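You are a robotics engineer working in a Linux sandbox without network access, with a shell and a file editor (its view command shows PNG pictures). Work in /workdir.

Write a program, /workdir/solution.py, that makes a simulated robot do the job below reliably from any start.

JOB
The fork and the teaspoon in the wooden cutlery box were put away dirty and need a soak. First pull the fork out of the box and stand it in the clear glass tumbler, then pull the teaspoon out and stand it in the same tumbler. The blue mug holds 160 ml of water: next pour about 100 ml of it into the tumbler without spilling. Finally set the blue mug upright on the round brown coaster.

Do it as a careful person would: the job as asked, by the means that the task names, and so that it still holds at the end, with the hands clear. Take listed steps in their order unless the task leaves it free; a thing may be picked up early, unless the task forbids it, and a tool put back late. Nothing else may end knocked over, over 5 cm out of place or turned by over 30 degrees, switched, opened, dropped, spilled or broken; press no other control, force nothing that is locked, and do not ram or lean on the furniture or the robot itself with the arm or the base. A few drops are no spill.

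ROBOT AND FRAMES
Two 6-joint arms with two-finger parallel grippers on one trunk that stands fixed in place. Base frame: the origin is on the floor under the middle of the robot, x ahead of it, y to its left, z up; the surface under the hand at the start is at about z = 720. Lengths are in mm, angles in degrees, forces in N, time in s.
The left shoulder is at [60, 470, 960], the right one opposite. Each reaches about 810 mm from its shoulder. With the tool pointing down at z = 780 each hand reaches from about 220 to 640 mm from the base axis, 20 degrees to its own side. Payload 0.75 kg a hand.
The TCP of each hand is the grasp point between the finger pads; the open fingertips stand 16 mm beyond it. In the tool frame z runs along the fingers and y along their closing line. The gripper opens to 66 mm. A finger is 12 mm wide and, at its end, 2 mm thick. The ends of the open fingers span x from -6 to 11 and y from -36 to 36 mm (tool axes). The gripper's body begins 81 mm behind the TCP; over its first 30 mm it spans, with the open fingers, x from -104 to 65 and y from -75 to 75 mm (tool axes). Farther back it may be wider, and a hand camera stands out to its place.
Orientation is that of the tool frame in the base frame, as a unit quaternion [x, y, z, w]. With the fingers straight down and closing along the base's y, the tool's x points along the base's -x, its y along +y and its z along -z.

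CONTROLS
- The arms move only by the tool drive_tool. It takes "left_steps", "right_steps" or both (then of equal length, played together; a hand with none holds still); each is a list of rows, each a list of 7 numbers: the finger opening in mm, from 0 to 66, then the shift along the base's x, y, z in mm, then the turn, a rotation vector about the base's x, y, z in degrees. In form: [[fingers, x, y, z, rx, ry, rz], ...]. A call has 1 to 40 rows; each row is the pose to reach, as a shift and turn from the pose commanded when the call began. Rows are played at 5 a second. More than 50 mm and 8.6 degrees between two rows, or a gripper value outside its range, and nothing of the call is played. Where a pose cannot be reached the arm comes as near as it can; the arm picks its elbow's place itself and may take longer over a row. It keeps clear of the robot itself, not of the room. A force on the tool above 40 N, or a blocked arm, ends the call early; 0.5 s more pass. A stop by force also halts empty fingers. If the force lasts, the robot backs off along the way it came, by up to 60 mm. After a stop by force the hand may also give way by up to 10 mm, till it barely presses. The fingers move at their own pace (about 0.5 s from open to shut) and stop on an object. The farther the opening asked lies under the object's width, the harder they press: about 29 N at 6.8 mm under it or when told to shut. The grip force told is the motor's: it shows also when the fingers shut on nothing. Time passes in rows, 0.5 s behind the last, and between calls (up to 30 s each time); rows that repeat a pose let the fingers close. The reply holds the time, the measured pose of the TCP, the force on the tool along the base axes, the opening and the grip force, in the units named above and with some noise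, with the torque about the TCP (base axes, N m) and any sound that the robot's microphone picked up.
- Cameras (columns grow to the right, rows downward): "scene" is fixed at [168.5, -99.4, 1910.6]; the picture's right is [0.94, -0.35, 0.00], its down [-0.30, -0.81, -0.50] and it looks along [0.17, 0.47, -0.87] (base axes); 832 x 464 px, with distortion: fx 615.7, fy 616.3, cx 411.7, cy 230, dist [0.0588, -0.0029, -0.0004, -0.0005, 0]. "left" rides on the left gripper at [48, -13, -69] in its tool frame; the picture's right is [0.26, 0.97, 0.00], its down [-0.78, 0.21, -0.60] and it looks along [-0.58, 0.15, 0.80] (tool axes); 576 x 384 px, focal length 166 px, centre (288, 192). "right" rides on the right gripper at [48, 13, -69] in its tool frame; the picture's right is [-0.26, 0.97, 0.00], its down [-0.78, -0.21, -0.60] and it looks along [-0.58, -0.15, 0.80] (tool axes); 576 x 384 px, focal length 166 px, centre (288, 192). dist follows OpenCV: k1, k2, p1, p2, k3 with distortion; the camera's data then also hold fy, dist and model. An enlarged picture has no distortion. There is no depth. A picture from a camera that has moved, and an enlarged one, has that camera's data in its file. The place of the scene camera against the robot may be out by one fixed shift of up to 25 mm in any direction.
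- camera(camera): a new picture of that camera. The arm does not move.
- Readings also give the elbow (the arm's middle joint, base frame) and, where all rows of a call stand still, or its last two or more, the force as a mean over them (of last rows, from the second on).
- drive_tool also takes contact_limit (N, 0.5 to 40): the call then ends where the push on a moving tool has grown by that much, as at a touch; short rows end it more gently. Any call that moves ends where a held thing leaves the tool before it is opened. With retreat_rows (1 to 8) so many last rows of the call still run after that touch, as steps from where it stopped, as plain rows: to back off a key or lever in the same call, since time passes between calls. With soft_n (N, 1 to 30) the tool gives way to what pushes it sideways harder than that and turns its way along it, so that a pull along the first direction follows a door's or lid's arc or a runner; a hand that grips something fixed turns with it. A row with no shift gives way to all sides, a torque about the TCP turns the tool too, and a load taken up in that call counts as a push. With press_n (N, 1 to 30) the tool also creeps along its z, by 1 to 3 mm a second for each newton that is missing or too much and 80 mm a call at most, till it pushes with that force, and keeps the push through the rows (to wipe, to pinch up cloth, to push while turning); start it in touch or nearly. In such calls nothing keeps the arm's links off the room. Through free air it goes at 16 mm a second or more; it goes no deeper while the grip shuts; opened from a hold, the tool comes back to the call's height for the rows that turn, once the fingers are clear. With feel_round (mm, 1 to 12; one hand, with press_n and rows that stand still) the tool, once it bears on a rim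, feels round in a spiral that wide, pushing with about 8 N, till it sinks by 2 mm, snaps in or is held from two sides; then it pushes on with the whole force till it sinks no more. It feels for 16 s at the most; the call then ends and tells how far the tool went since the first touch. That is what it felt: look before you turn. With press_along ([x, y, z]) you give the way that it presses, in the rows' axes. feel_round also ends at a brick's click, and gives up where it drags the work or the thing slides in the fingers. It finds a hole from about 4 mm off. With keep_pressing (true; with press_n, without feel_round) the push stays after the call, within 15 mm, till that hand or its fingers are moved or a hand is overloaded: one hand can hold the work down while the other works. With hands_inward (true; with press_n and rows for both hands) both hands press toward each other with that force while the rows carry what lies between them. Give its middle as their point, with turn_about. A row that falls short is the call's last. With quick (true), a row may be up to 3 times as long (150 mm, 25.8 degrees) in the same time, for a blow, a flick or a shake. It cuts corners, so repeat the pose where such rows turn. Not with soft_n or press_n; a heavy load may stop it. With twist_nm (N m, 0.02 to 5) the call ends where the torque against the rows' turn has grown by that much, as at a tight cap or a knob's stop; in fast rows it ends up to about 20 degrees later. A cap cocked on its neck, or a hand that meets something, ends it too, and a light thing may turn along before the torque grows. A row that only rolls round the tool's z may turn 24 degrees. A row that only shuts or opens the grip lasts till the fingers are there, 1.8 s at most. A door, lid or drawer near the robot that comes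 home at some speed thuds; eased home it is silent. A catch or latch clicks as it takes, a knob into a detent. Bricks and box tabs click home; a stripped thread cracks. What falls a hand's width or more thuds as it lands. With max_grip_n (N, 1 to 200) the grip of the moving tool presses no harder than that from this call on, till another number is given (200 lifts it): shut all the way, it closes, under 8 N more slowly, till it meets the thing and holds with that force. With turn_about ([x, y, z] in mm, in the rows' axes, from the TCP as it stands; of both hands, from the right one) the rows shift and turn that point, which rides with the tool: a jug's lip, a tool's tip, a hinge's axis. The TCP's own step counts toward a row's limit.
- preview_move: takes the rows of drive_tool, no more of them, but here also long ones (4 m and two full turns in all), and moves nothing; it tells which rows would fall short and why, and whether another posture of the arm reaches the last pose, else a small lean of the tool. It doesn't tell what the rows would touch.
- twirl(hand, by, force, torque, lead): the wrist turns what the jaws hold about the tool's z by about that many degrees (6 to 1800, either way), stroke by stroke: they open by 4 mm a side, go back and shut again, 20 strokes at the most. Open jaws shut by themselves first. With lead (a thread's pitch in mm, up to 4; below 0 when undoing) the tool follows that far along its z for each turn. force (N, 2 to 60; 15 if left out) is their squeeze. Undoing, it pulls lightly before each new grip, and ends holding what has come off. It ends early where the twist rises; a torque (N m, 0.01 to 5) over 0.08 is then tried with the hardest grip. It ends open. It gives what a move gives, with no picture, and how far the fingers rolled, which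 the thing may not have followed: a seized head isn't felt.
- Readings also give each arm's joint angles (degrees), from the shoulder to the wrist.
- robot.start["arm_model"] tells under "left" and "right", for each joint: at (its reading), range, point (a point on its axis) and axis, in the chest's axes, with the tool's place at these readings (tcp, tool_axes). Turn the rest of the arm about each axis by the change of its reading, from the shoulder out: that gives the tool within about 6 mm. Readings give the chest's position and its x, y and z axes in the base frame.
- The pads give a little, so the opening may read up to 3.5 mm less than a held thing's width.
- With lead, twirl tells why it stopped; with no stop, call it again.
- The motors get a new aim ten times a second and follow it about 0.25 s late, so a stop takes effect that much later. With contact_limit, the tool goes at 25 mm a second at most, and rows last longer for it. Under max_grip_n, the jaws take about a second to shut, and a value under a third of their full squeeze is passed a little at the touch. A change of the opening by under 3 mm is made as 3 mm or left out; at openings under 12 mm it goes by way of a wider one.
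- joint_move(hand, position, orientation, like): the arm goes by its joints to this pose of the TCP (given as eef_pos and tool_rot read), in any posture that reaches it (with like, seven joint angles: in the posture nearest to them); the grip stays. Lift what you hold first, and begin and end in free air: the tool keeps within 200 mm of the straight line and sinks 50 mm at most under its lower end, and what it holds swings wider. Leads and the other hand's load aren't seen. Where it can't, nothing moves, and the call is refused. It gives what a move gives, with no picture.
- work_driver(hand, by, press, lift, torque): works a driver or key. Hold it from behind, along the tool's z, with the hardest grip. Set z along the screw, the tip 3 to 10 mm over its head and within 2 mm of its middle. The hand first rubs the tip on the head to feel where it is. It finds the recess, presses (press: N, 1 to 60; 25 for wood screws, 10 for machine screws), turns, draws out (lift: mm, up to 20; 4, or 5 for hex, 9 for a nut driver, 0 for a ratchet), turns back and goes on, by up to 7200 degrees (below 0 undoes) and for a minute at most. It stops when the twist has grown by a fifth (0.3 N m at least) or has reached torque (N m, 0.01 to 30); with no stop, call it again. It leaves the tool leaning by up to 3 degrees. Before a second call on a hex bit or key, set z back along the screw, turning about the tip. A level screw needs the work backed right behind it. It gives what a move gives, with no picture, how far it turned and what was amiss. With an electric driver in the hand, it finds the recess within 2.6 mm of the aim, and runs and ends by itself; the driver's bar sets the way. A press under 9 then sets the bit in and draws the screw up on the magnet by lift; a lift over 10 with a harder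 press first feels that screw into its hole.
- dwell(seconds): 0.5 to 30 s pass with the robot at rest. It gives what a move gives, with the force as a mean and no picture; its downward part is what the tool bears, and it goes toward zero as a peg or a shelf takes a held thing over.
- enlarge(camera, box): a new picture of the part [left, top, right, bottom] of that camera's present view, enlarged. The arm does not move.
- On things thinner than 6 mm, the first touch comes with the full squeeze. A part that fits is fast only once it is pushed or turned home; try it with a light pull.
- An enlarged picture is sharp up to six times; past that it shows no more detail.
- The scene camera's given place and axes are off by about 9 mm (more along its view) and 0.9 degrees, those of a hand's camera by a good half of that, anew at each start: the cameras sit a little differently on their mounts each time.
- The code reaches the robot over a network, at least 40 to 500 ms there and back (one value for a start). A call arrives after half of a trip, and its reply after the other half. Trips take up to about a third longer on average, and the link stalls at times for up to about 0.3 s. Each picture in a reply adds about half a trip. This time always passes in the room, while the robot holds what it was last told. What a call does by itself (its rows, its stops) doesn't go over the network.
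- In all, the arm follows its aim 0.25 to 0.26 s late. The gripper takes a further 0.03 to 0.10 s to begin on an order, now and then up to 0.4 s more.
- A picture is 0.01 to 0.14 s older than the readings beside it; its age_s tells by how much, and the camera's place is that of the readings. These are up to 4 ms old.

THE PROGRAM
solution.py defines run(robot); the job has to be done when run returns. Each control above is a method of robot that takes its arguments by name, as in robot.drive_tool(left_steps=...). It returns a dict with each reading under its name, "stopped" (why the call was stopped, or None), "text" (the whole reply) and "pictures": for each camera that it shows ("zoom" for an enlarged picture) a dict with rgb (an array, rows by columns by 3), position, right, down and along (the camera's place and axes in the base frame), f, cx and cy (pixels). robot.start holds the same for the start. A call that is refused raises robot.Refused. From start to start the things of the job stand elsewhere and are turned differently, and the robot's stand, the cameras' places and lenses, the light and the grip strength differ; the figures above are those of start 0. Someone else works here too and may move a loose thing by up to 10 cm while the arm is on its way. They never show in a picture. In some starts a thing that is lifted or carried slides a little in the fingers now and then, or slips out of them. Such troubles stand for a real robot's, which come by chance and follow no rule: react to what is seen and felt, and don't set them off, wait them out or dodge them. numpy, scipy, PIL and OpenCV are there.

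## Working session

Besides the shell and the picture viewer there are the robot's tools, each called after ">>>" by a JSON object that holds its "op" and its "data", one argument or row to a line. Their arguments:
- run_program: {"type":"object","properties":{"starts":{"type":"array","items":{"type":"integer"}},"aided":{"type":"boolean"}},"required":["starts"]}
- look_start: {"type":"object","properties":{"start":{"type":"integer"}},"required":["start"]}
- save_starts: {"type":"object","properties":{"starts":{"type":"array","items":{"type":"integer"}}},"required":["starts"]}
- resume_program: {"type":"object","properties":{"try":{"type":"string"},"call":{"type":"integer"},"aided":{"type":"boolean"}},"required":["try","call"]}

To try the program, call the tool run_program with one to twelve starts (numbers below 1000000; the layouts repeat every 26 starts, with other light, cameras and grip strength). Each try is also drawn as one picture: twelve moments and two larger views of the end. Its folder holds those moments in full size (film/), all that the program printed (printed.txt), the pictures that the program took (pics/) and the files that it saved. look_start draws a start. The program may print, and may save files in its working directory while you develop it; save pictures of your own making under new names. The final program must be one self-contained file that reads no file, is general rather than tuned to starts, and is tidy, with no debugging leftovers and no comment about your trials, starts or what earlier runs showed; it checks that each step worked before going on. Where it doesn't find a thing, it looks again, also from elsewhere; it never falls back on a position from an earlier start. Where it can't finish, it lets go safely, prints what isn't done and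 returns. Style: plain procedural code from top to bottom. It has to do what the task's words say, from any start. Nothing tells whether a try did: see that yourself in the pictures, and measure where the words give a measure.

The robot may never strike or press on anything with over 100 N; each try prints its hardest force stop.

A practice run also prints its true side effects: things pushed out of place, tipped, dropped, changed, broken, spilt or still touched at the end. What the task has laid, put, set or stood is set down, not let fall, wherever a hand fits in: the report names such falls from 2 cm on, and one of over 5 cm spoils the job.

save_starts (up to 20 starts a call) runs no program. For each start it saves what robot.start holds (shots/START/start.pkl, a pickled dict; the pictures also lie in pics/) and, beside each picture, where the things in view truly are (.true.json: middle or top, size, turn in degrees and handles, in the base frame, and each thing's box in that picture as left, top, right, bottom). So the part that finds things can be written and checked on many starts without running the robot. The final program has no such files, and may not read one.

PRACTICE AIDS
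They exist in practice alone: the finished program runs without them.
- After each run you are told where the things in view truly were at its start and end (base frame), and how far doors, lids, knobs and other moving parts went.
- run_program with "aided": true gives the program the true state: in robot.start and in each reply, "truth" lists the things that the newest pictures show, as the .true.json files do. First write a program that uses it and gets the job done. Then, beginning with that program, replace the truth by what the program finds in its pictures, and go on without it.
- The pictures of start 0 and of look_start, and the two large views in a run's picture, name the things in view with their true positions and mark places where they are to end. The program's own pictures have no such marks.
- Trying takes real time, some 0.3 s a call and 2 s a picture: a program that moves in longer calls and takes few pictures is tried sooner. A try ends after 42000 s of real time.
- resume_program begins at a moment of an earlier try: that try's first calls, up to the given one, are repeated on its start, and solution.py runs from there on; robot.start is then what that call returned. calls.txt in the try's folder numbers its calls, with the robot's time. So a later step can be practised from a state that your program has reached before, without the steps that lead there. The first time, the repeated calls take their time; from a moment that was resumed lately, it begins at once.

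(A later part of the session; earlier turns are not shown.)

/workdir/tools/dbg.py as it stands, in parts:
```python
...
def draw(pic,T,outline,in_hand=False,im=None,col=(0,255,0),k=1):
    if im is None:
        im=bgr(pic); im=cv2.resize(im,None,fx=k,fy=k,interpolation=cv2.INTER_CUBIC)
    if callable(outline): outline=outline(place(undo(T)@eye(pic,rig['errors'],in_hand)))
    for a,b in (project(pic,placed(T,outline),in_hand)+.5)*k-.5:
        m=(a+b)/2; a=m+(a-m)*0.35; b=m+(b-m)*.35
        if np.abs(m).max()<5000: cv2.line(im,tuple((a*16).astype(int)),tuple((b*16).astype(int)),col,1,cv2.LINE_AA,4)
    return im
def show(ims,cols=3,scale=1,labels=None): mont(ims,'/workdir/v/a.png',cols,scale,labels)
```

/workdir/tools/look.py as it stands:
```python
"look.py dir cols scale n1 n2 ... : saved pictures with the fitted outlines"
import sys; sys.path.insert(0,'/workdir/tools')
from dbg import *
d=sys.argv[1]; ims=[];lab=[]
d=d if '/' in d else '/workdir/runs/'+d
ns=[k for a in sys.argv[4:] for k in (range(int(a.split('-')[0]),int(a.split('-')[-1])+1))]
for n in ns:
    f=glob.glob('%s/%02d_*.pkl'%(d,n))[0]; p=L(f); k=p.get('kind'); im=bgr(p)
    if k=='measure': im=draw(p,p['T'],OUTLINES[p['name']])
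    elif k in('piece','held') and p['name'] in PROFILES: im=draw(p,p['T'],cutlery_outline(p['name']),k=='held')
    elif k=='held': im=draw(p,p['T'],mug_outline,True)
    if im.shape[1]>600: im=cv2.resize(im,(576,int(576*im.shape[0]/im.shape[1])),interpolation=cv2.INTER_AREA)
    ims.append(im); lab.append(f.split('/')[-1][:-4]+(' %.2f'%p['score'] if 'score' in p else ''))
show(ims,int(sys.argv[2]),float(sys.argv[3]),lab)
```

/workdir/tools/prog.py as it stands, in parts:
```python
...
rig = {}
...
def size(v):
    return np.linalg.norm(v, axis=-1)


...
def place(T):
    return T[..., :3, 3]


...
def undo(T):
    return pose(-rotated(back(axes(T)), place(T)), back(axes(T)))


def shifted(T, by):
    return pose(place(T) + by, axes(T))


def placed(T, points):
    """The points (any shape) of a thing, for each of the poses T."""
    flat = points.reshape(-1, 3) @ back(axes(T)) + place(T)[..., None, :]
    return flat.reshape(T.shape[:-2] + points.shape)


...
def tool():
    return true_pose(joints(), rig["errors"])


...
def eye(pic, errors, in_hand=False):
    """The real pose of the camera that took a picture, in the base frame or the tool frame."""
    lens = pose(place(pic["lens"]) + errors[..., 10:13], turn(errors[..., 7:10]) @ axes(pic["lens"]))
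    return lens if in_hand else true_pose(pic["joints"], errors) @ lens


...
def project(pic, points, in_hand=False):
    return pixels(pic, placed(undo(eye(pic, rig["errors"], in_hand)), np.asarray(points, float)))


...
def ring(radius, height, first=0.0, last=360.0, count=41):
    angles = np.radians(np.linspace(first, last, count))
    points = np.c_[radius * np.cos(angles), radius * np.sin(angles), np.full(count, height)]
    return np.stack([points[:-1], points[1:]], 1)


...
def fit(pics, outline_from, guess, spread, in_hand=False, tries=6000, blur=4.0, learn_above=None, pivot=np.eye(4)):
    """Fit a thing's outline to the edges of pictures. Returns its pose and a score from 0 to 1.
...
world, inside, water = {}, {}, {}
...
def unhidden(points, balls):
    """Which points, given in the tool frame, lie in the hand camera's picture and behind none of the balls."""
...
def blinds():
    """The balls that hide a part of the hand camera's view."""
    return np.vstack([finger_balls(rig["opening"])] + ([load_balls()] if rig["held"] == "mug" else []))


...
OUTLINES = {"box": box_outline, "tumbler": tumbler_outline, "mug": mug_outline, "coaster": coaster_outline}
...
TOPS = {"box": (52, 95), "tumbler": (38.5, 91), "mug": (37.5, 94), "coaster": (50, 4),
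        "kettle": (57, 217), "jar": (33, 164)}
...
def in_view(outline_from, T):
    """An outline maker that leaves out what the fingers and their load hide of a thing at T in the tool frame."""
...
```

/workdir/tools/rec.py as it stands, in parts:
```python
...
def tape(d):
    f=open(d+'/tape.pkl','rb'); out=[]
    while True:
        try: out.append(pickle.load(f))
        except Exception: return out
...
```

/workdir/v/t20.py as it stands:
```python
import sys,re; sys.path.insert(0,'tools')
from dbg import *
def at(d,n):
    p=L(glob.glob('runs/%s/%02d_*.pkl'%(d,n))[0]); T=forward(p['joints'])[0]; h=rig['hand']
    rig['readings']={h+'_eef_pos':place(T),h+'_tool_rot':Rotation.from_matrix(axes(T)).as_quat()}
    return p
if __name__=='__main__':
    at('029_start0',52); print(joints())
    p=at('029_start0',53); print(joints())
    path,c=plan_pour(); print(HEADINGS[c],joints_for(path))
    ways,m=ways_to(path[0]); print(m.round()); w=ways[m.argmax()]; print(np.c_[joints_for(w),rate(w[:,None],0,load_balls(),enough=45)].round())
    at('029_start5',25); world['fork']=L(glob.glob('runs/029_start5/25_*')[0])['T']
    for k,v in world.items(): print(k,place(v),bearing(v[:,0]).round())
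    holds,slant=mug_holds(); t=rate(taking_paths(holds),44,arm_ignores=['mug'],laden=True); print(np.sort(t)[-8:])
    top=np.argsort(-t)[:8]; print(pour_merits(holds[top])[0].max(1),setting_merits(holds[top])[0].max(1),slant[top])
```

```bash
cd /workdir && cat tools/rec.py; cat v/t25.py; cat tools/calls.py; python3 tools/calls.py 033_start36 136 187 | cut -c1-170
```

```text
"dev wrapper: records every call and reply; replays them offline"
import pickle, types, numpy as np, time
np.set_printoptions(precision=1,suppress=True,linewidth=200)
def notes(r): return [l for l in r.get('text','').split('\n') if l and not l.startswith(('left_','right_','chest','time','left joints','right joints','picture','Picture'))]
class Rec:
    def __init__(s,robot):
        s.robot=robot; s.start=robot.start; s.Refused=robot.Refused; s.f=open('tape.pkl','wb'); pickle.dump(robot.start,s.f); s.n=0; s.seen={}; [s.seen.setdefault(x['name'],[]).append(np.array(x['centre'])) for x in robot.start.get('truth',[])]
    def __getattr__(s,name):
        def call(**kw):
            try: r=getattr(s.robot,name)(**kw)
            except s.Refused as e:
                pickle.dump((name,kw,str(e)),s.f); s.f.flush(); raise
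            s.n+=1; pickle.dump((name,kw,{k:v for k,v in r.items() if k!='pictures'}),s.f); s.f.flush()
            for x in r.get('truth',[]):
                c=np.array(x['centre']); olds=s.seen.setdefault(x['name'],[]); i=np.argmin([np.linalg.norm(o-c) for o in olds]) if olds else -1
                if i<0 or (x['name'] in('mug','lid') and np.linalg.norm(olds[i]-c)>125 and len(olds)<(2 if x['name']=='mug' else 3)): olds.append(c)
                elif np.linalg.norm(olds[i]-c)>4:
                    if x['name']!=s.held(): s.say('   TRUTH c%d'%s.n,x['name'],olds[i],'->',c,x.get('yaw'))
                    olds[i]=c
            if name=='drive_tool' and (r['stopped'] or 'out of reach' in r['text']): s.say('   [c%d t=%.0f]'%(s.n,r['time_s']),notes(r)[-1][:110])
            return r
        return call
def tape(d):
    f=open(d+'/tape.pkl','rb'); out=[]
    while True:
        try: out.append(pickle.load(f))
        except Exception: return out
class Play:
    class Refused(Exception): pass
    def __init__(s,d):
        s.t=tape(d); s.start=s.t[0]; s.n=0
    def __getattr__(s,name):
        def call(**kw):
            s.n+=1; n,k,r=s.t[s.n]
            if n!=name: raise SystemExit('diverged at %d: %s vs %s'%(s.n,name,n))
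            if isinstance(r,str): raise s.Refused(r)
            return r
        return call
"thing's true centre in the (corrected) tool frame over calls"
import sys; sys.path.insert(0,'v')
from t20 import *
d,pic,name,a,b=sys.argv[1:6]
at(d,int(pic)); t=tape('runs/'+d)
for i in range(int(a),min(int(b)+1,len(t))):
    n,k,r=t[i]
    if n!='drive_tool': continue
    rig['readings']=r
    for x in r.get('truth',[]):
        if x['name']==name and size(x['centre']-place(tool()))<140: print(i,place(tool()),placed(undo(tool()),np.array(x['centre'])),x['centre'],x['yaw'],'w',reading('grip_width'),reading('finger_force'),np.array(reading('force')).round())
import sys; sys.path.insert(0,'/workdir/tools')
from dbg import *
t=tape('/workdir/runs/'+sys.argv[1]); h=sys.argv[4] if len(sys.argv)>4 else 'right'
for i in range(int(sys.argv[2]),min(len(t),int(sys.argv[3])+1)):
    n,k,r=t[i]
    if isinstance(r,str): print(i,n,r); continue
    if h+'_force' not in r: continue
    rows=np.array(k.get(h+'_steps',[[0]*7]))
    print(i,n[:5],'t%.0f'%r['time_s'],len(rows),rows[-1],np.array(r[h+'_eef_pos']),'F',np.array(r[h+'_force']),'w',r[h+'_grip_width'],np.array(r[h+'_joint angles'])[[0,1,3,4,5,6]].round())
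136 drive t264 4 [ 44.   -0.6  -1.4 -20.9  -1.7   0.9   0. ] [288.   -3.1 797.7] F [ -8.2 -15.    1.9] w 43.9 [ 64.  45.  72.   1.  64. 134.]
137 drive t266 6 [0. 0. 0. 0. 0. 0. 0.] [289.   -3.6 797.9] F [ -6.8 -16.7   4.5] w 4.7 [ 64.  45.  72.   1.  64. 135.]
138 dwell t267 1 [0 0 0 0 0 0 0] [289.   -3.7 797.9] F [ -7.1 -16.3   4.3] w 4.7 [ 64.  45.  72.   1.  64. 135.]
140 drive t270 10 [ 0.   3.6  5.4  8.2  1.3 -0.9  0.1] [291.1  -0.2 798.5] F [ -9.7 -19.   -2.6] w 4.7 [ 63.  45.  71.   1.  64. 134.]
141 drive t274 12 [ 0.  -1.4  3.8 62.4  2.4 -1.7  0.4] [289.5   0.5 836.5] F [ -0.4  -1.7 -14. ] w 4.7 [ 64.  41.  70.   1.  68. 134.]
142 dwell t275 1 [0 0 0 0 0 0 0] [289.5   0.5 836.5] F [  0.1  -1.  -13.4] w 4.7 [ 64.  41.  70.   1.  68. 134.]
144 drive t277 38 [   0.   -79.5 -154.8  103.8   -0.    -5.4  131.5] [287.6  -1.5 867.6] F [-0.8 -1.9 -1.6] w 0.0 [ 64.  38.  71.   1.  70. 128.]
145 drive t279 2 [30.  0.  0.  0.  0.  0.  0.] [287.7  -1.5 867.6] F [-1.8 -2.4 -0.3] w 29.9 [ 64.  38.  71.   1.  70. 128.]
146 drive t282 11 [30.   0.8  3.4 85.5  3.4 -1.6  0.2] [289.4   1.5 936.3] F [ 0.1 -1.7 -9.2] w 29.9 [ 64.  33.  65.   1.  78. 128.]
147 drive t283 2 [44.  0.  0.  0.  0.  0.  0.] [289.    2.2 939. ] F [-1.9 -4.  -8.6] w 43.9 [ 64.  33.  64.   1.  79. 128.]
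148 drive t287 12 [ 44.   -9.6  32.6  23.4  -4.  -23.5  32.7] [280.9  37.6 963.2] F [ 6.6 21.7  1.7] w 43.9 [ 73.  32.  65. -18.  71. 106.]
149 dwell t288 1 [0 0 0 0 0 0 0] [280.9  37.6 963.2] F [ 6.5 21.3  1.9] w 43.9 [ 73.  32.  65. -18.  71. 106.]
151 drive t292 15 [  44.     4.   -38.4 -127.3   -1.4   24.6  -34.7] [281.5  -5.1 854. ] F [ -9.  -18.3   1.2] w 43.9 [ 64.  39.  71.   1.  70. 128.]
152 dwell t294 1 [0 0 0 0 0 0 0] [281.5  -5.1 854. ] F [ -9.2 -16.9   1.8] w 43.9 [ 64.  39.  71.   1.  70. 128.]
154 drive t297 12 [ 44.   -1.6  -5.6 -59.8  -0.8   0.5  -0.6] [281.3  -6.4 798.4] F [2.3 4.6 4.5] w 43.9 [ 64.  43.  75.   1.  62. 129.]
155 drive t299 6 [0. 0. 0. 0. 0. 0. 0.] [282.1  -7.5 797.4] F [-1.  -1.3  5. ] w 4.7 [ 64.  43.  75.   1.  62. 129.]
156 dwell t300 1 [0 0 0 0 0 0 0] [282.1  -7.5 797.4] F [-0.6 -1.9  4.7] w 4.7 [ 64.  43.  75.   1.  62. 129.]
158 drive t304 10 [ 0.   3.6  5.8  8.   1.4 -0.9  0.1] [282.7  -7.1 797.6] F [-2.8 -4.9  0.4] w 4.7 [ 64.  43.  75.   1.  62. 129.]
159 drive t307 12 [ 0.   1.2  7.9 67.   2.6 -2.   1.2] [283.3  -1.8 843.3] F [ -1.7  -4.7 -11.9] w 4.7 [ 64.  39.  73.   0.  67. 129.]
160 dwell t308 1 [0 0 0 0 0 0 0] [283.3  -1.8 843.3] F [ -2.2  -4.7 -11.4] w 4.7 [ 64.  39.  73.   0.  67. 129.]
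162 drive t317 40 [   0.  -101.9 -163.7  108.7   -4.1   12.1  149.7] [ 186.8 -156.3  970.6] F [ 6.8 15.4 -3.1] w 4.7 [ 69.   8.  98.  -1.  89. -16.]
163 drive t318 3 [  0.   -0.9  -1.7 -20.6  -1.6   1.1   1.9] [ 185.6 -158.8  961.7] F [0.9 3.5 2.4] w 4.7 [ 69.   8. 100.  -1.  87. -18.]
164 dwell t320 1 [0 0 0 0 0 0 0] [ 185.6 -158.8  961.6] F [1.2 2.6 2.3] w 4.7 [ 69.   8. 100.  -1.  87. -18.]
166 drive t325 19 [  0.  203.  -53.6   9.5  -5.3 -30.9 -23.1] [ 384.3 -209.1  969. ] F [1.  3.  2.8] w 4.7 [ 52.  16.  90. -28.  82.  -2.]
167 dwell t326 1 [0 0 0 0 0 0 0] [ 384.3 -209.1  969. ] F [1.9 3.1 1.8] w 4.7 [ 52.  16.  90. -28.  82.  -2.]
169 drive t331 18 [  0.  -16.1   8.4 -46.3   2.7 -17.7   7.6] [ 370.7 -203.5  922.4] F [1.5 1.2 0.8] w 4.4 [ 59.  13. 110. -48.  63.  21.]
170 dwell t332 1 [0 0 0 0 0 0 0] [ 370.7 -203.5  922.4] F [2.9 2.3 0.7] w 4.4 [ 59.  13. 110. -48.  63.  21.]
172 drive t334 4 [ 0.  -2.7 -1.1 17.7  1.9 -2.6 -0.7] [ 367.1 -206.   926.2] F [ 7.4 14.5 -7.7] w 4.4 [ 60.  13. 111. -49.  63.  24.]
173 drive t338 17 [0.  2.7 5.  1.8 1.3 0.3 0. ] [ 366.8 -203.4  925.4] F [ -1.4   0.5 -12.8] w 4.4 [ 60.  12. 111. -49.  63.  24.]
174 dwell t340 1 [0 0 0 0 0 0 0] [ 366.8 -203.4  925.4] F [ -1.5   0.2 -12.3] w 4.4 [ 60.  12. 111. -49.  63.  24.]
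176 drive t343 12 [ 0.   9.  -6.9 56.1  4.7 13.   0.4] [ 377.1 -206.8  980.7] F [ -1.8  -0.3 -12.5] w 4.4 [ 53.   8. 100. -30.  70.  -0.]
177 drive t352 40 [   0.   105.   -73.1  -37.    50.1  -13.4 -143.6] [ 480.2 -279.9  955.8] F [-14.4  -6.2  -4.7] w 4.4 [ 28.  18.  85.  -8.  71. 120.]
178 drive t356 18 [  0.   39.3 -43.3  -4.2  13.4   2.5 -60.1] [ 520.1 -322.7  951.5] F [-13.2  -3.5  -3.8] w 4.4 [ 18.  23.  78.   0.  74. 169.]
179 dwell t358 1 [0 0 0 0 0 0 0] [ 520.1 -322.7  951.5] F [-13.3  -4.   -4.5] w 4.4 [ 18.  23.  78.   0.  74. 169.]
181 drive t362 19 [  0.  -66.  169.6 -68.2  -0.2   1.6  37. ] [ 458.8 -155.2  887.7] F [3.3 1.8 2.4] w 3.6 [ 37.  32.  76.   2.  68. 151.]
182 dwell t364 1 [0 0 0 0 0 0 0] [ 458.8 -155.2  887.7] F [3.5 2.4 2.4] w 3.6 [ 37.  32.  76.   2.  68. 151.]
184 drive t367 10 [  0.   -0.8  -2.5 -44.9  -1.   -4.9   0. ] [ 455.9 -158.4  842.1] F [3.9 0.9 2.2] w 3.6 [ 39.  33.  84.  -2.  56. 154.]
185 drive t369 9 [  0.    1.   -0.9 -12.3   0.4   0.4  -0.4] [ 456.9 -156.7  834.3] F [2.4 2.2 6.8] w 3.6 [ 39.  34.  84.  -1.  55. 154.]
186 drive t372 10 [ 0.  -6.3 -3.4 -6.3 -0.7  1.5 -0.3] [ 455.  -157.2  834. ] F [-1.4 -1.2  9.3] w 3.6 [ 39.  34.  84.  -1.  55. 154.]
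187 drive t374 4 [30.  0.  0.  0.  0.  0.  0.] [ 452.2 -159.8  826.7] F [-1.6 -1.4  2.7] w 29.6 [ 39.  35.  85.  -1.  55. 154.]
```

```bash
cd /workdir && python3 v/t25.py 033_start36 44 mug 136 187 | cut -c1-150; echo; grep "held mug\|grasp mug" runs/033_start43/log.txt | cut -c1-120;  python3 v/t25.py 033_start43 44 mug 130 187 | cut -c1-150
```

```text
136 [290.5  -4.4 800.7] [21.3 36.4 33.6] [316.0, 29.0, 767.0] 105.0 w 43.9 0.0 [ -8. -15.   2.]
137 [291.5  -4.9 801. ] [22.3 36.4 32.7] [317.0, 29.0, 768.0] 107.0 w 4.7 28.7 [ -7. -17.   4.]
140 [293.6  -1.5 801.6] [22.4 36.5 33.6] [319.0, 33.0, 768.0] 108.0 w 4.7 29.1 [-10. -19.  -3.]
141 [292.   -1.  839.5] [21.4 36.4 52. ] [318.0, 33.0, 788.0] 108.0 w 4.7 28.5 [ -0.  -2. -14.]
144 [290.   -3.1 870.5] [ 15.5  26.  104.6] [307.0, 26.0, 767.0] 109.0 w 0.0 22.8 [-1. -2. -2.]
145 [290.1  -3.1 870.5] [ 15.6  25.9 104.6] [307.0, 26.0, 767.0] 109.0 w 29.9 0.0 [-2. -2. -0.]
151 [284.   -6.7 856.9] [17.8 35.7 90. ] [307.0, 26.0, 767.0] 109.0 w 43.9 0.0 [ -9. -18.   1.]
154 [283.7  -7.7 801.4] [18.8 36.2 34.6] [307.0, 26.0, 767.0] 109.0 w 43.9 0.2 [2. 5. 4.]
155 [284.5  -8.8 800.4] [22.1 37.  33.5] [307.0, 28.0, 767.0] 113.0 w 4.7 29.0 [-1. -1.  5.]
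158 [285.1  -8.4 800.6] [22.8 36.6 32.8] [307.0, 29.0, 768.0] 114.0 w 4.7 29.3 [-3. -5.  0.]
159 [285.8  -3.3 846.3] [21.8 35.6 64.4] [308.0, 34.0, 783.0] 114.0 w 4.7 28.9 [ -2.  -5. -12.]
162 [ 189.3 -158.5  972.3] [17.3 37.3 61.5] [148.0, -189.0, 919.0] -97.0 w 4.7 29.0 [ 7. 15. -3.]
163 [ 188.1 -161.   963.4] [18.2 37.8 62.2] [147.0, -194.0, 910.0] -94.0 w 4.7 28.9 [1. 4. 2.]
166 [ 386.  -211.2  972.4] [18.2 39.2 60.4] [364.0, -236.0, 906.0] -122.0 w 4.7 28.7 [1. 3. 3.]
169 [ 372.1 -204.2  926. ] [18.9 40.3 59.7] [373.0, -227.0, 855.0] -114.0 w 4.4 29.2 [2. 1. 1.]
172 [ 368.5 -206.7  929.7] [18.7 40.4 59.4] [371.0, -229.0, 859.0] -115.0 w 4.4 29.1 [ 7. 14. -8.]
173 [ 368.2 -204.1  928.9] [19.2 40.6 59.1] [370.0, -226.0, 858.0] -114.0 w 4.4 28.9 [ -1.   0. -13.]
176 [ 378.6 -208.8  983.9] [17.8 39.7 59.6] [365.0, -224.0, 913.0] -115.0 w 4.4 29.0 [ -2.  -0. -12.]
177 [ 480.8 -282.8  958.6] [23.4 36.4 61.6] [525.0, -263.0, 901.0] 89.0 w 4.4 28.8 [-14.  -6.  -5.]
178 [ 520.2 -325.8  954.1] [21.4 33.3 62.1] [561.0, -342.0, 895.0] 29.0 w 4.4 29.6 [-13.  -4.  -4.]
181 [ 460.1 -157.8  890.4] [19.6 30.2 69.3] [498.0, -147.0, 823.0] 69.0 w 3.6 29.2 [3. 2. 2.]
184 [ 457.2 -160.6  845.1] [19.  30.1 69. ] [500.0, -151.0, 781.0] 69.0 w 3.6 29.4 [4. 1. 2.]
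185 [ 458.2 -158.9  837.3] [18.7 30.3 68.3] [501.0, -149.0, 774.0] 69.0 w 3.6 28.9 [2. 2. 7.]
186 [ 456.3 -159.4  837. ] [19.9 31.4 67.8] [500.0, -149.0, 774.0] 69.0 w 3.6 29.2 [-1. -1.  9.]
187 [ 453.5 -162.   829.7] [24.8 36.3 61.4] [502.0, -150.0, 773.0] 69.0 w 29.6 0.0 [-2. -1.  3.]

 42 c133 t257 grasp mug [ 63.   45.   71.1  12.7  59.2 108.2] slant 10 [-14.   34.8  76.2]
 42 c140 t269 held mug 0.85 [-12.   37.3  73.1] moved [0.4 0.4 0.5] [0.2 0.9 0.9] 
 43 c144 t277 held mug 0.72 [-13.2  33.3  73.8] moved [ 2.4  3.4 -0.9] [ 1.9 -2.7 -1.2] 
 46 c153 t298 held mug 0.84 [-4.6 33.  85.8] moved [  6.9  -8.2 -10.2] [-4.2 -4.2  2.8] 
 47 c156 t303 held mug 0.80 [-3.2 34.3 86.2] moved [-0.2 -1.9 -0.3] [-1.4  0.2  0. ] 
 48 c160 t311 held mug 0.86 [-4.4 34.6 89.4] moved [-0.9  0.5 -3.2] [ 0.3  0.6 -0.1] 
 50 c168 t337 held mug 0.86 [-2.  33.1 95.7] moved [ 2.8 -1.4 -6.2] [-0.1 -1.6  1.2] 
131 [280.9  15.8 859.7] [ 6.  21.  95.4] [283.0, 47.0, 767.0] -177.0 w 44.0 0.1 [2. 6. 6.]
134 [276.   20.1 798.6] [10.4 23.2 33.5] [283.0, 47.0, 767.0] -177.0 w 44.0 0.1 [ -9. -19.   4.]
135 [274.3  24.5 802.7] [ 5.3 21.2 37.1] [283.0, 47.0, 767.0] -177.0 w 44.0 0.1 [ 2.  1. -6.]
136 [276.7  26.2 808.5] [ 4.2 17.7 43.2] [283.0, 47.0, 767.0] -177.0 w 44.0 0.1 [11. 23. -5.]
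137 [274.3  21.5 802.1] [ 7.6 23.2 36.9] [283.0, 47.0, 767.0] -177.0 w 44.0 0.1 [0. 1. 4.]
138 [274.8  20.1 800.9] [ 9.1 22.5 34.9] [282.0, 46.0, 768.0] -176.0 w 5.3 32.9 [-0.  1.  5.]
141 [276.2  22.3 802.7] [ 9.2 21.8 35.9] [283.0, 48.0, 769.0] -178.0 w 5.0 32.7 [-10. -19.   1.]
142 [276.4  29.2 842.7] [ 9.2 22.5 36.4] [284.0, 56.0, 809.0] -178.0 w 5.3 33.4 [  1.   1. -15.]
145 [  91.1 -166.2  988.2] [ 8.5 20.4 33.6] [73.0, -184.0, 957.0] -27.0 w 4.0 32.7 [ 2. 16. -1.]
146 [  87.7 -176.   970.2] [ 8.9 20.5 33.9] [71.0, -196.0, 939.0] -22.0 w 4.0 33.2 [ 2. 10.  1.]
149 [ 312.1 -227.3  954.3] [ 6.5 21.5 42.7] [314.0, -244.0, 909.0] -37.0 w 3.7 33.0 [ -8. -12.  -6.]
154 [ 299.9 -224.2  912. ] [ 6.4 22.  43.1] [312.0, -235.0, 866.0] -45.0 w 3.7 33.2 [1. 2. 3.]
157 [ 298.4 -226.6  913.8] [ 6.9 22.3 42.6] [311.0, -237.0, 868.0] -45.0 w 3.7 32.8 [ 7. 14. -9.]
158 [ 296.6 -226.1  912.6] [ 6.1 22.6 46.1] [311.0, -236.0, 864.0] -45.0 w 3.4 33.0 [ -2.  -1. -13.]
161 [ 303.8 -225.5  968.7] [ 6.4 21.5 46.8] [307.0, -236.0, 918.0] -40.0 w 3.4 33.4 [ -1.   0. -14.]
162 [ 466.  -212.   985.6] [18.2 25.6 47.9] [489.0, -186.0, 940.0] 170.0 w 3.4 33.1 [-17. -12. -11.]
163 [ 542.4 -243.   979.1] [18.4 17.2 54. ] [573.0, -241.0, 928.0] 96.0 w 3.4 32.5 [-26. -12. -12.]
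166 [423.8 -78.5 879.7] [17.2 23.  54.8] [441.0, -51.0, 827.0] 159.0 w 3.4 32.8 [-18. -19.  -5.]
169 [425.3 -83.6 836.5] [16.2 22.6 60.9] [444.0, -57.0, 778.0] 159.0 w 3.4 33.3 [ 1. -0.  2.]
170 [426.9 -81.  832.6] [15.8 21.  61.2] [445.0, -55.0, 774.0] 159.0 w 3.7 33.0 [11.  9. 14.]
171 [424.2 -81.3 832.3] [15.5 22.9 61. ] [444.0, -55.0, 774.0] 158.0 w 3.4 33.4 [14. 14. 15.]
172 [424.3 -81.4 832.5] [14.9 24.7 62.3] [446.0, -55.0, 773.0] 158.0 w 13.6 0.0 [5. 4. 1.]
173 [417.5 -92.1 878.1] [ 19.2  29.7 109.4] [446.0, -55.0, 773.0] 158.0 w 30.4 0.1 [ -1.  -2. -10.]
174 [417.7 -92.3 878.1] [ 19.6  29.8 109.4] [446.0, -55.0, 773.0] 158.0 w 65.4 0.0 [-1. -2. -9.]
```

```bash
cd /workdir && cat > v/t32.py <<'E'
import sys,glob; sys.path.insert(0,'tools')
from rec import *
for d in sorted(glob.glob('runs/0[23][9123]_start*')):
    try: t=tape(d)
    except Exception: continue
    out=[]
    for e in t[1:]:
        n,k,r=e
        if n=='drive_tool' and not isinstance(r,str):
            for h in('left','right'):
                if h+'_steps' in k and k[h+'_steps'][-1][0]==0 and k[h+'_steps'][0][0]>0: out.append((r[h+'_grip_width'],r[h+'_finger_force']))
    if d[5:8]>='029': print(d,out)
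E
python3 v/t32.py
```

```text
runs/029_start0 [(3.9, 29.2), (1.3, 29.2), (4.9, 29.0)]
runs/029_start1 [(3.0, 33.3), (1.1, 32.9), (7.6, 33.0)]
runs/029_start11 [(3.2, 32.8), (1.5, 32.7), (5.8, 32.9)]
runs/029_start2 [(3.6, 33.1), (1.4, 32.8), (3.6, 32.9)]
runs/029_start5 [(3.2, 32.9)]
runs/029_start8 [(1.4, 33.1), (0.0, 30.9), (11.6, 32.9)]
runs/031_start26 [(4.9, 30.1), (1.8, 29.9), (3.8, 30.0)]
runs/031_start27 [(2.7, 32.8), (1.0, 33.0), (10.2, 33.4)]
runs/031_start29 [(3.5, 33.1), (0.0, 30.2), (8.8, 33.3)]
runs/031_start30 [(4.8, 30.1), (1.5, 30.1), (4.2, 29.9)]
runs/031_start31 []
runs/031_start34 [(1.3, 32.8), (0.0, 30.9), (7.5, 32.9)]
runs/031_start37 []
runs/031_start40 [(2.6, 33.1), (0.9, 32.4), (6.4, 32.5)]
runs/031_start50 [(4.2, 33.3), (1.6, 32.8), (7.0, 33.0)]
runs/031_start51 [(3.6, 29.5), (1.0, 29.5), (3.7, 30.4)]
runs/032_start27 [(4.8, 33.0), (1.4, 32.8), (0.7, 32.9), (7.8, 33.1), (6.1, 33.0)]
runs/032_start30 [(3.0, 29.8), (1.1, 29.8), (4.4, 30.2)]
runs/032_start37 [(3.0, 33.0), (1.3, 33.3), (4.5, 33.0)]
runs/032_start50 [(4.5, 33.2), (1.3, 33.1), (1.0, 32.9), (5.8, 33.1), (8.6, 32.6)]
runs/033_start32 [(3.0, 33.4), (1.5, 32.7), (4.8, 32.8)]
runs/033_start33 [(2.5, 33.1), (0.0, 29.7), (5.0, 33.4)]
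runs/033_start35 [(4.1, 33.1), (1.4, 33.1), (5.4, 33.1)]
runs/033_start36 [(3.1, 29.0), (1.0, 28.7), (4.7, 28.7), (4.7, 29.0)]
runs/033_start38 [(2.4, 32.5), (1.1, 33.0), (5.6, 33.1)]
runs/033_start41 [(2.1, 33.0), (1.5, 33.2), (3.6, 32.7)]
runs/033_start42 [(2.5, 33.5), (0.0, 30.9), (5.0, 32.7)]
runs/033_start43 [(2.8, 33.0), (0.0, 31.5), (5.3, 32.9)]
runs/033_start44 [(2.3, 33.2), (1.5, 33.1), (4.2, 32.5)]
runs/033_start57 [(5.1, 30.0), (1.6, 30.3), (0.0, 27.4), (5.1, 30.0)]
```

```bash
cd /workdir && for d in runs/03[23]_start*; do echo $d $(grep -A1 " seen " $d/log.txt | awk '/ seen /{printf "%s %.2f", substr($5,1,3), $6; s=1; next} s&&/measure/{printf "(%s) ", $6; s=0; next} s{printf " "; s=0}'); done; for d in runs/03[123]_start*; do echo $d F $(grep "held fork" $d/log.txt | sed 's/.*held fork [0-9.]* \[\([^]]*\)\].*/\1/' | awk '{printf "%.0f,%.0f ",$1,$3}') S $(grep "held teasp" $d/log.txt | sed 's/.*held teaspoon [0-9.]* \[\([^]]*\)\].*/\1/' | awk '{printf "%.0f,%.0f ",$1,$3}'); done
```

```text
runs/032_start27 mug 0.75(0.80) box 1.00(0.62) tum 0.00 box 0.62(0.62) tum 0.00 mug 0.82(0.73) mug 0.82(0.70) tum 0.33 tum 0.03 tum 0.05 tum 0.17 tum 0.05 tum 0.17 tum 0.03
runs/032_start30 box 1.00(0.65) tum 0.38 box 0.70(0.69) tum 0.07 mug 0.82(0.74) tum 0.12 tum 0.03 coa 0.47(0.62)
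runs/032_start37 box 1.00(0.68) tum 0.90(0.67) box 0.85(0.72) tum 0.10 mug 0.78(0.79) tum 0.42 tum 0.15 coa 0.40
runs/032_start50 mug 0.75(0.64) box 1.00(0.63) tum 0.00 box 0.68(0.65) tum 0.00 mug 0.78(0.83) tum 0.50(0.41) tum 0.17 mug 0.80(0.80) coa 0.00
runs/033_start32 box 0.93(0.65) tum 1.00(0.61) box 0.80(0.74) tum 0.00 mug 0.80(0.77) tum 0.40 tum 0.23 coa 0.45(0.69)
runs/033_start33 box 1.00(0.66) tum 0.00 box 0.62(0.71) tum 0.00 mug 0.85(0.85) tum 0.00 tum 0.38 coa 0.45(0.62)
runs/033_start35 box 1.00(0.71) tum 0.70(0.72) box 0.88(0.75) tum 0.35 mug 0.78(0.77) tum 0.62(0.59) tum 0.35 coa 0.28
runs/033_start36 box 1.00(0.67) tum 0.15 box 0.70(0.74) tum 0.00 mug 0.78(0.83) mug 0.80(0.80) tum 0.42 tum 0.28 coa 0.35
runs/033_start38 box 0.82(0.62) tum 1.00(0.65) box 0.75(0.73) tum 0.07 mug 0.80(0.83) tum 0.45(0.43) tum 0.20 coa 0.42
runs/033_start41 box 1.00(0.67) tum 0.70(0.66) box 0.93(0.73) tum 0.40 mug 0.82(0.80) tum 0.62(0.61) tum 0.35 coa 0.28
runs/033_start42 box 1.00(0.62) tum 0.38 box 0.85(0.65) tum 0.00 mug 0.80(0.76) tum 0.62(0.55) tum 0.30 coa 0.47(0.66)
runs/033_start43 box 1.00(0.62) tum 0.00 box 0.72(0.66) tum 0.00 mug 0.78(0.79) tum 0.47(0.59) tum 0.35 coa 0.38
runs/033_start44 box 1.00(0.68) tum 0.55(0.70) box 0.75(0.74) tum 0.33 mug 0.75(0.84) tum 0.40 tum 0.15 coa 0.42
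runs/033_start57 mug 0.82(0.70) box 1.00(0.60) tum 0.00 box 0.75(0.67) tum 0.00 mug 0.78(0.80) tum 0.65(0.52) tum 0.30 coa 0.10
runs/031_start26 F 5,1 5,1 S 6,4 6,-2
runs/031_start27 F 5,4 2,3 S 5,2 3,4
runs/031_start29 F -0,-0 -3,-1 S 4,3 3,3
runs/031_start30 F 4,2 5,2 S 3,3 4,3
runs/031_start31 F S
runs/031_start34 F 3,4 2,3 S 4,3 5,3
runs/031_start37 F S
runs/031_start40 F 9,3 7,2 S 4,3 4,3
runs/031_start50 F 3,2 -0,1 S 3,2 3,2
runs/031_start51 F 5,4 5,4 S 4,4 4,5
runs/032_start27 F 4,4 2,5 4,4 S 3,4 1,4 -0,4
runs/032_start30 F 2,2 1,0 2,1 S 5,5 4,4 4,4
runs/032_start37 F 3,1 2,0 5,2 S 4,3 4,3 3,4
runs/032_start50 F -2,1 -1,2 -1,3 S 4,4 5,5 4,3
runs/033_start32 F 5,3 2,4 4,6 S 5,3 5,3 5,3
runs/033_start33 F 4,2 4,0 3,1 S 5,2 5,1 6,3
runs/033_start35 F 2,1 3,-1 4,-1 S 6,4 6,4 5,3
runs/033_start36 F 4,2 9,2 6,0 S 4,3 5,4 5,5
runs/033_start38 F 4,2 4,-1 5,1 S 6,3 6,3 5,5
runs/033_start41 F 5,5 6,4 8,3 S 5,4 4,4 5,3
runs/033_start42 F 5,1 6,2 5,5 S 5,2 5,2 4,2
runs/033_start43 F 3,0 7,2 7,2 S 8,3 7,4 7,3
runs/033_start44 F 6,2 6,2 6,2 S 6,3 7,4 6,4
runs/033_start57 F 6,3 4,2 5,2 S 5,3 6,3 4,3
```

```bash
cd /workdir && cat v/t20.py; cat tools/look2.py; cat > v/t33.py <<'E'
import sys,glob,re; sys.path.insert(0,'v')
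from t20 import *
for d in sorted(glob.glob('runs/03[23]_start*')):
    L=open(d+'/log.txt').read().split('\n'); out=[]
    for i,l in enumerate(L):
        if 'snap down' in l:
            n=int(l.split()[0])
            try: pic=at(d[5:],n)
            except Exception as e: continue
            if pic.get('kind')!='held': continue
            T=undo(tool())@world['tumbler']
            out.append('%d:%s rim %.2f free %.2f foot %.2f'%(n,rig['held'][0],unhidden(placed(T,ring(*TOPS['tumbler'])[:,0]),blinds()).mean(),unhidden(placed(T,ring(*TOPS['tumbler'])[:,0]),np.array([[0,0,-500,1.]])).mean(),unhidden(placed(T,ring(34,8)[:,0]),blinds()).mean()))
    print(d[5:],out)
E
python3 v/t33.py; grep TRUTH runs/033_start41/log.txt | head -4
```

```text
import sys,re; sys.path.insert(0,'tools')
from dbg import *
def at(d,n):
    p=L(glob.glob('runs/%s/%02d_*.pkl'%(d,n))[0]); T=forward(p['joints'])[0]; h=rig['hand']
    rig['readings']={h+'_eef_pos':place(T),h+'_tool_rot':Rotation.from_matrix(axes(T)).as_quat()}
    return p
if __name__=='__main__':
    at('029_start0',52); print(joints())
    p=at('029_start0',53); print(joints())
    path,c=plan_pour(); print(HEADINGS[c],joints_for(path))
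    ways,m=ways_to(path[0]); print(m.round()); w=ways[m.argmax()]; print(np.c_[joints_for(w),rate(w[:,None],0,load_balls(),enough=45)].round())
    at('029_start5',25); world['fork']=L(glob.glob('runs/029_start5/25_*')[0])['T']
    for k,v in world.items(): print(k,place(v),bearing(v[:,0]).round())
    holds,slant=mug_holds(); t=rate(taking_paths(holds),44,arm_ignores=['mug'],laden=True); print(np.sort(t)[-8:])
    top=np.argsort(-t)[:8]; print(pour_merits(holds[top])[0].max(1),setting_merits(holds[top])[0].max(1),slant[top])
"look2.py cols scale dir:n,n-m dir:n ... : like look.py over several runs"
import sys; sys.path.insert(0,'/workdir/tools')
from dbg import *
def one(d,n):
    f=glob.glob('/workdir/runs/%s/%02d_*.pkl'%(d,n))[0]; p=L(f); k=p.get('kind'); im=bgr(p)
    if k=='measure': im=draw(p,p['T'],OUTLINES[p['name']])
    elif k in('piece','held') and p['name'] in PROFILES: im=draw(p,p['T'],cutlery_outline(p['name']),k=='held')
    elif k=='held': im=draw(p,p['T'],mug_outline,True)
    if im.shape[1]>600: im=cv2.resize(im,(576,int(576*im.shape[0]/im.shape[1])),interpolation=cv2.INTER_AREA)
    return im,d.split('start')[1]+':'+f.split('/')[-1][:-4]+(' %.2f'%p['score'] if 'score' in p else '')
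if __name__=='__main__':
    out=[one(a.split(':')[0].replace('_','_start'),k) for a in sys.argv[3:] for r in a.split(':')[1].split(',') for k in range(int(r.split('-')[0]),int(r.split('-')[-1])+1)]
    show([o[0] for o in out],int(sys.argv[1]),float(sys.argv[2]),[o[1] for o in out])
032_start27 []
032_start30 []
032_start37 []
032_start50 []
033_start32 ['22:f rim 0.33 free 1.00 foot 1.00', '33:t rim 1.00 free 1.00 foot 0.12']
033_start33 ['21:f rim 0.57 free 0.57 foot 0.00', '32:t rim 0.50 free 0.50 foot 0.00']
033_start35 ['22:f rim 1.00 free 1.00 foot 0.70', '33:t rim 1.00 free 1.00 foot 0.50']
033_start36 ['21:f rim 0.68 free 0.68 foot 0.17', '32:t rim 0.75 free 0.75 foot 0.00']
033_start38 ['22:f rim 0.38 free 1.00 foot 0.97', '33:t rim 0.90 free 0.90 foot 0.28']
033_start41 ['22:f rim 1.00 free 1.00 foot 0.75', '33:t rim 1.00 free 1.00 foot 0.60']
033_start42 ['21:f rim 1.00 free 1.00 foot 0.42', '32:t rim 0.68 free 0.68 foot 0.23']
033_start43 ['21:f rim 0.70 free 0.70 foot 0.00', '32:t rim 0.55 free 0.55 foot 0.20']
033_start44 ['22:f rim 0.70 free 0.70 foot 0.60', '33:t rim 0.53 free 0.53 foot 0.47']
033_start57 ['32:f rim 0.45 free 0.45 foot 0.00', '43:t rim 0.68 free 0.68 foot 0.00']
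   TRUTH c74 fork [ 250. -246.  823.] -> [ 250. -247.  808.] -121.0
   TRUTH c100 teaspoon [ 640. -255.  784.] -> [ 637. -258.  786.] -92.0
   TRUTH c100 cutlery box [ 617. -268.  767.] -> [ 616. -272.  767.] -86.0
   TRUTH c111 fork [ 250. -247.  808.] -> [ 258. -251.  809.] -116.0
```

```bash
cd /workdir && cat > v/t34.py <<'E'
import sys,glob,re; sys.path.insert(0,'v')
from t20 import *
ims=[];labs=[]
for d in sorted(glob.glob('runs/033_start*')):
    L_=open(d+'/log.txt').read().split('\n'); out=[]
    for i,l in enumerate(L_):
        if 'snap down' in l:
            n=int(l.split()[0]); pic=at(d[5:],n); g=world['tumbler']
            res=[]
            for off in ([0,0,0],[60,0,0],[0,60,0],[-60,0,0],[0,-60,0]):
                gg=shifted(g,np.array(off))
                res.append(fit([pic],in_view(tumbler_outline,undo(tool())@gg),gg,[4,4,2,.6,.6,.01],tries=4000))
            T,s=res[0]
            print(d[14:],n,'%.2f'%s,place(T)-place(g),'wrong',np.round([r[1] for r in res[1:]],2).tolist(),'f %.0f'%pic['f'])
            ims.append(draw(pic,T,tumbler_outline)); labs.append('%s:%d %.2f'%(d[14:],n,s))
show(ims[:9],3,.75,labs[:9])
E
python3 v/t34.py
```

```text
32 22 0.55 [ 2.6  3.1 -3.9] wrong [0.009999999776482582, 0.10000000149011612, 0.11999999731779099, 0.10000000149011612] f 442
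32 33 0.58 [ 0.8  2.9 -0.8] wrong [0.25999999046325684, 0.15000000596046448, 0.1899999976158142, 0.1899999976158142] f 184
33 21 0.63 [-0.2 -0.9 -0.9] wrong [0.1899999976158142, 0.25999999046325684, 0.009999999776482582, 0.1599999964237213] f 184
33 32 0.62 [-5.2 -0.3  1.4] wrong [0.23999999463558197, 0.17000000178813934, 0.27000001072883606, 0.0] f 184
35 22 0.59 [-0.3  1.2  0.4] wrong [0.20000000298023224, 0.12999999523162842, 0.07000000029802322, 0.17000000178813934] f 273
35 33 0.59 [-1.6  0.4 -1.6] wrong [0.09000000357627869, 0.1899999976158142, 0.23999999463558197, 0.10999999940395355] f 236
36 21 0.63 [-0.3 -3.3 -0.5] wrong [0.029999999329447746, 0.11999999731779099, 0.07000000029802322, 0.0] f 184
36 32 0.70 [ 1.7  0.6 -2.2] wrong [0.12999999523162842, 0.36000001430511475, 0.03999999910593033, 0.12999999523162842] f 184
38 22 0.56 [ 1.1  1.  -2.1] wrong [-0.019999999552965164, 0.03999999910593033, 0.05999999865889549, 0.07000000029802322] f 388
38 33 0.64 [-0.4 -0.2 -0.3] wrong [0.11999999731779099, 0.18000000715255737, 0.18000000715255737, 0.20000000298023224] f 184
41 22 0.59 [0.4 1.  0. ] wrong [0.029999999329447746, 0.12999999523162842, 0.07000000029802322, 0.18000000715255737] f 277
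41 33 0.58 [ 0.4  0.8 -1. ] wrong [0.17000000178813934, 0.23000000417232513, 0.23000000417232513, 0.14000000059604645] f 240
42 21 0.67 [ 1.3 -3.7  0.4] wrong [0.10999999940395355, 0.1899999976158142, 0.07999999821186066, 0.12999999523162842] f 220
42 32 0.58 [-1.5 -4.2  2.1] wrong [0.14000000059604645, 0.1599999964237213, 0.1599999964237213, 0.009999999776482582] f 184
43 21 0.68 [ 0.4 -1.4  3. ] wrong [0.12999999523162842, 0.25, 0.009999999776482582, 0.20000000298023224] f 184
43 32 0.71 [-1.6  1.2  0.7] wrong [0.1899999976158142, 0.0, 0.14000000059604645, 0.10999999940395355] f 184
44 22 0.60 [ 2.4 -0.7  1.3] wrong [0.029999999329447746, 0.10000000149011612, 0.17000000178813934, 0.2199999988079071] f 239
44 33 0.64 [-1.2  2.   0.1] wrong [0.009999999776482582, 0.18000000715255737, 0.1899999976158142, 0.0] f 184
57 32 0.69 [-0.1 -0.3  0.1] wrong [0.0, 0.2199999988079071, 0.09000000357627869, -0.009999999776482582] f 184
57 43 0.64 [-1.7  0.7 -0.3] wrong [0.23000000417232513, 0.2800000011920929, 0.029999999329447746, 0.1899999976158142] f 184
```

View /workdir/v/a.png

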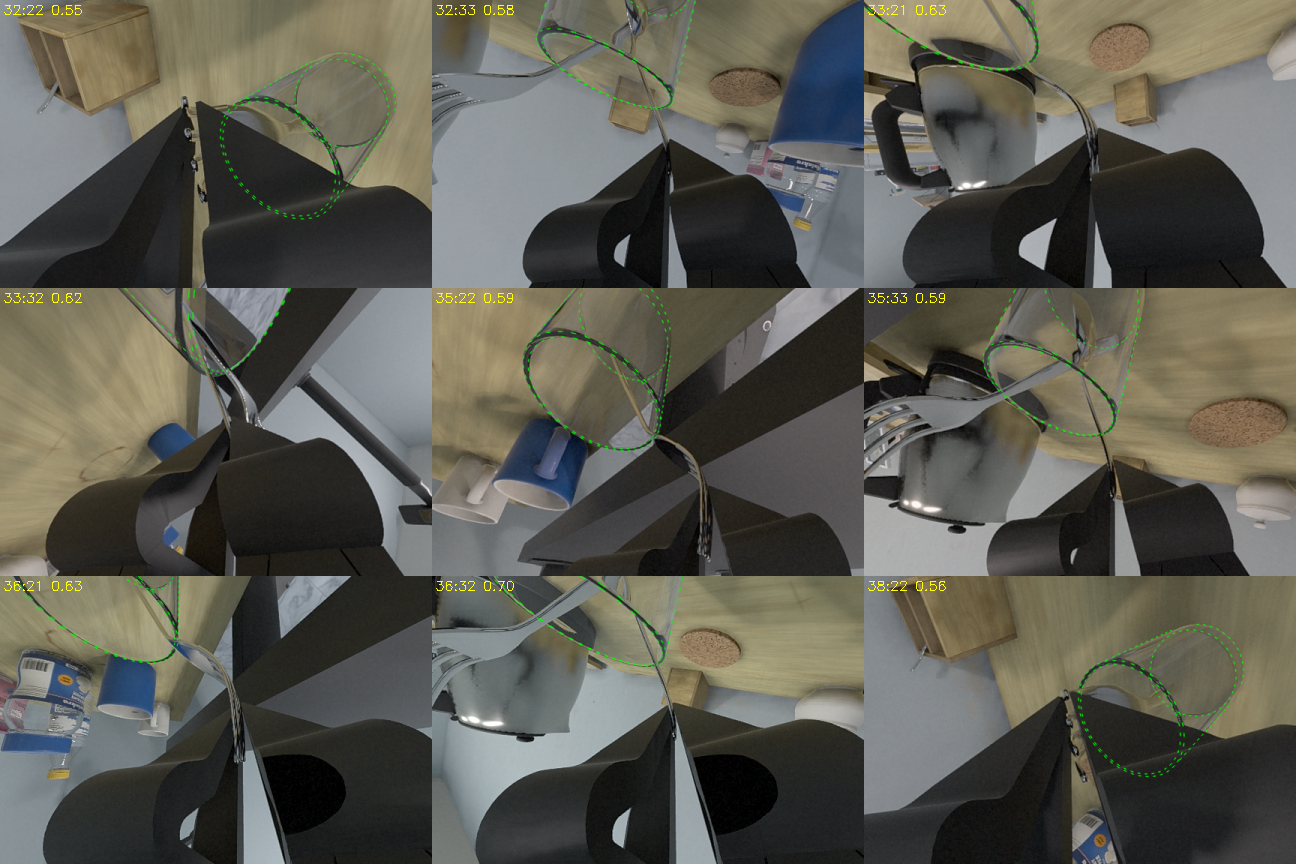

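```bash
cd /workdir && cat > v/t35.py <<'E'
import sys,glob,re; sys.path.insert(0,'v')
from t20 import *
ims=[];labs=[]
for d in sorted(glob.glob('runs/03[23]_start*')):
    L_=open(d+'/log.txt').read().split('\n'); out=[]; ns=[]
    for i,l in enumerate(L_):
        if ' pour ' in l: ns+=[(int(l.split()[0])-1,'tumbler'),(int(l.split()[0]),'tumbler')]
        if 'snap set' in l and i>len(L_)-9: ns+=[(int(l.split()[0])-1,'coaster')]
    for n,name in ns:
        pic=at(d[5:],n); g=world[name]; res=[]
        o=OUTLINES[name](place(undo(g)@eye(pic,rig['errors'])))
        seen=unhidden(placed(undo(tool())@g,o[:,0]),blinds()); px=project(pic,placed(g,o[:,0])); inpic=(px>0).all(1)&(px<[576,384]).all(1)
        for off in ([0,0,0],[50,0,0],[0,50,0],[-50,0,0],[0,-50,0]):
            gg=shifted(g,np.array(off))
            res.append(fit([pic],in_view(OUTLINES[name],undo(tool())@gg),gg,[4,4,2,.6,.6,.01],tries=4000))
        T,s=res[0]
        out.append('%s seen %.2f/%.2f sc %.2f d%.0f wrong %.2f'%(name[0],seen.mean(),(seen&inpic).mean(),s,size((place(T)-place(g))[:2]),max(r[1] for r in res[1:])))
        ims.append(draw(pic,T,OUTLINES[name])); labs.append('%s:%d %.2f'%(d[14:],n,s))
    print(d[14:],' | '.join(out))
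show(ims[-12:],3,.65,labs[-12:])
E
python3 v/t35.py
```

```text
27 t seen 0.24/0.24 sc 0.22 d14 wrong 0.10 | t seen 0.10/0.10 sc 0.04 d4 wrong 0.06 | t seen 0.16/0.16 sc 0.10 d4 wrong 0.18 | t seen 0.11/0.11 sc 0.06 d4 wrong 0.07 | t seen 0.17/0.17 sc 0.08 d3 wrong 0.18 | t seen 0.09/0.09 sc 0.02 d3 wrong 0.06 | c seen 0.00/0.00 sc 0.07 d11 wrong 0.19
30 t seen 0.08/0.08 sc 0.10 d5 wrong 0.16 | t seen 0.05/0.05 sc 0.08 d3 wrong 0.15 | c seen 0.45/0.45 sc 0.57 d1 wrong 0.42
37 t seen 0.39/0.39 sc 0.43 d2 wrong 0.15 | t seen 0.17/0.17 sc 0.14 d1 wrong 0.34 | c seen 0.40/0.40 sc 0.32 d6 wrong 0.42
50 t seen 0.40/0.40 sc 0.44 d0 wrong 0.16 | t seen 0.26/0.26 sc 0.53 d2 wrong 0.26 | c seen 0.00/0.00 sc 0.40 d16 wrong 0.33
32 t seen 0.46/0.46 sc 0.53 d3 wrong 0.25 | t seen 0.26/0.26 sc 0.52 d5 wrong 0.43 | c seen 0.47/0.47 sc 0.65 d0 wrong 0.36
33 t seen 0.02/0.02 sc 0.11 d10 wrong 0.29 | t seen 0.37/0.37 sc 0.43 d2 wrong 0.21 | c seen 0.42/0.42 sc 0.56 d0 wrong 0.13
35 t seen 0.63/0.63 sc 0.53 d1 wrong 0.26 | t seen 0.42/0.42 sc 0.53 d2 wrong 0.34 | c seen 0.28/0.28 sc 0.65 d5 wrong 0.33
36 t seen 0.37/0.37 sc 0.48 d4 wrong 0.12 | t seen 0.36/0.36 sc 0.33 d4 wrong 0.29 | c seen 0.35/0.35 sc 0.56 d10 wrong 0.34
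38 t seen 0.33/0.33 sc 0.48 d1 wrong 0.16 | t seen 0.25/0.25 sc 0.35 d4 wrong 0.24 | c seen 0.41/0.41 sc 0.58 d2 wrong 0.32
41 t seen 0.68/0.68 sc 0.60 d1 wrong 0.17 | t seen 0.45/0.42 sc 0.41 d2 wrong 0.39 | c seen 0.28/0.28 sc 0.78 d2 wrong 0.30
42 t seen 0.62/0.62 sc 0.58 d2 wrong 0.11 | t seen 0.40/0.40 sc 0.59 d1 wrong 0.30 | c seen 0.49/0.49 sc 0.53 d0 wrong 0.27
43 t seen 0.37/0.37 sc 0.64 d1 wrong 0.14 | t seen 0.46/0.46 sc 0.49 d1 wrong 0.36 | c seen 0.38/0.38 sc 0.39 d6 wrong 0.27
44 t seen 0.38/0.38 sc 0.37 d2 wrong 0.33 | t seen 0.19/0.19 sc 0.47 d3 wrong 0.30 | c seen 0.42/0.42 sc 0.67 d1 wrong 0.48
57 t seen 0.63/0.63 sc 0.48 d2 wrong 0.17 | t seen 0.40/0.40 sc 0.29 d2 wrong 0.32 | c seen 0.10/0.10 sc 0.68 d16 wrong 0.47
```

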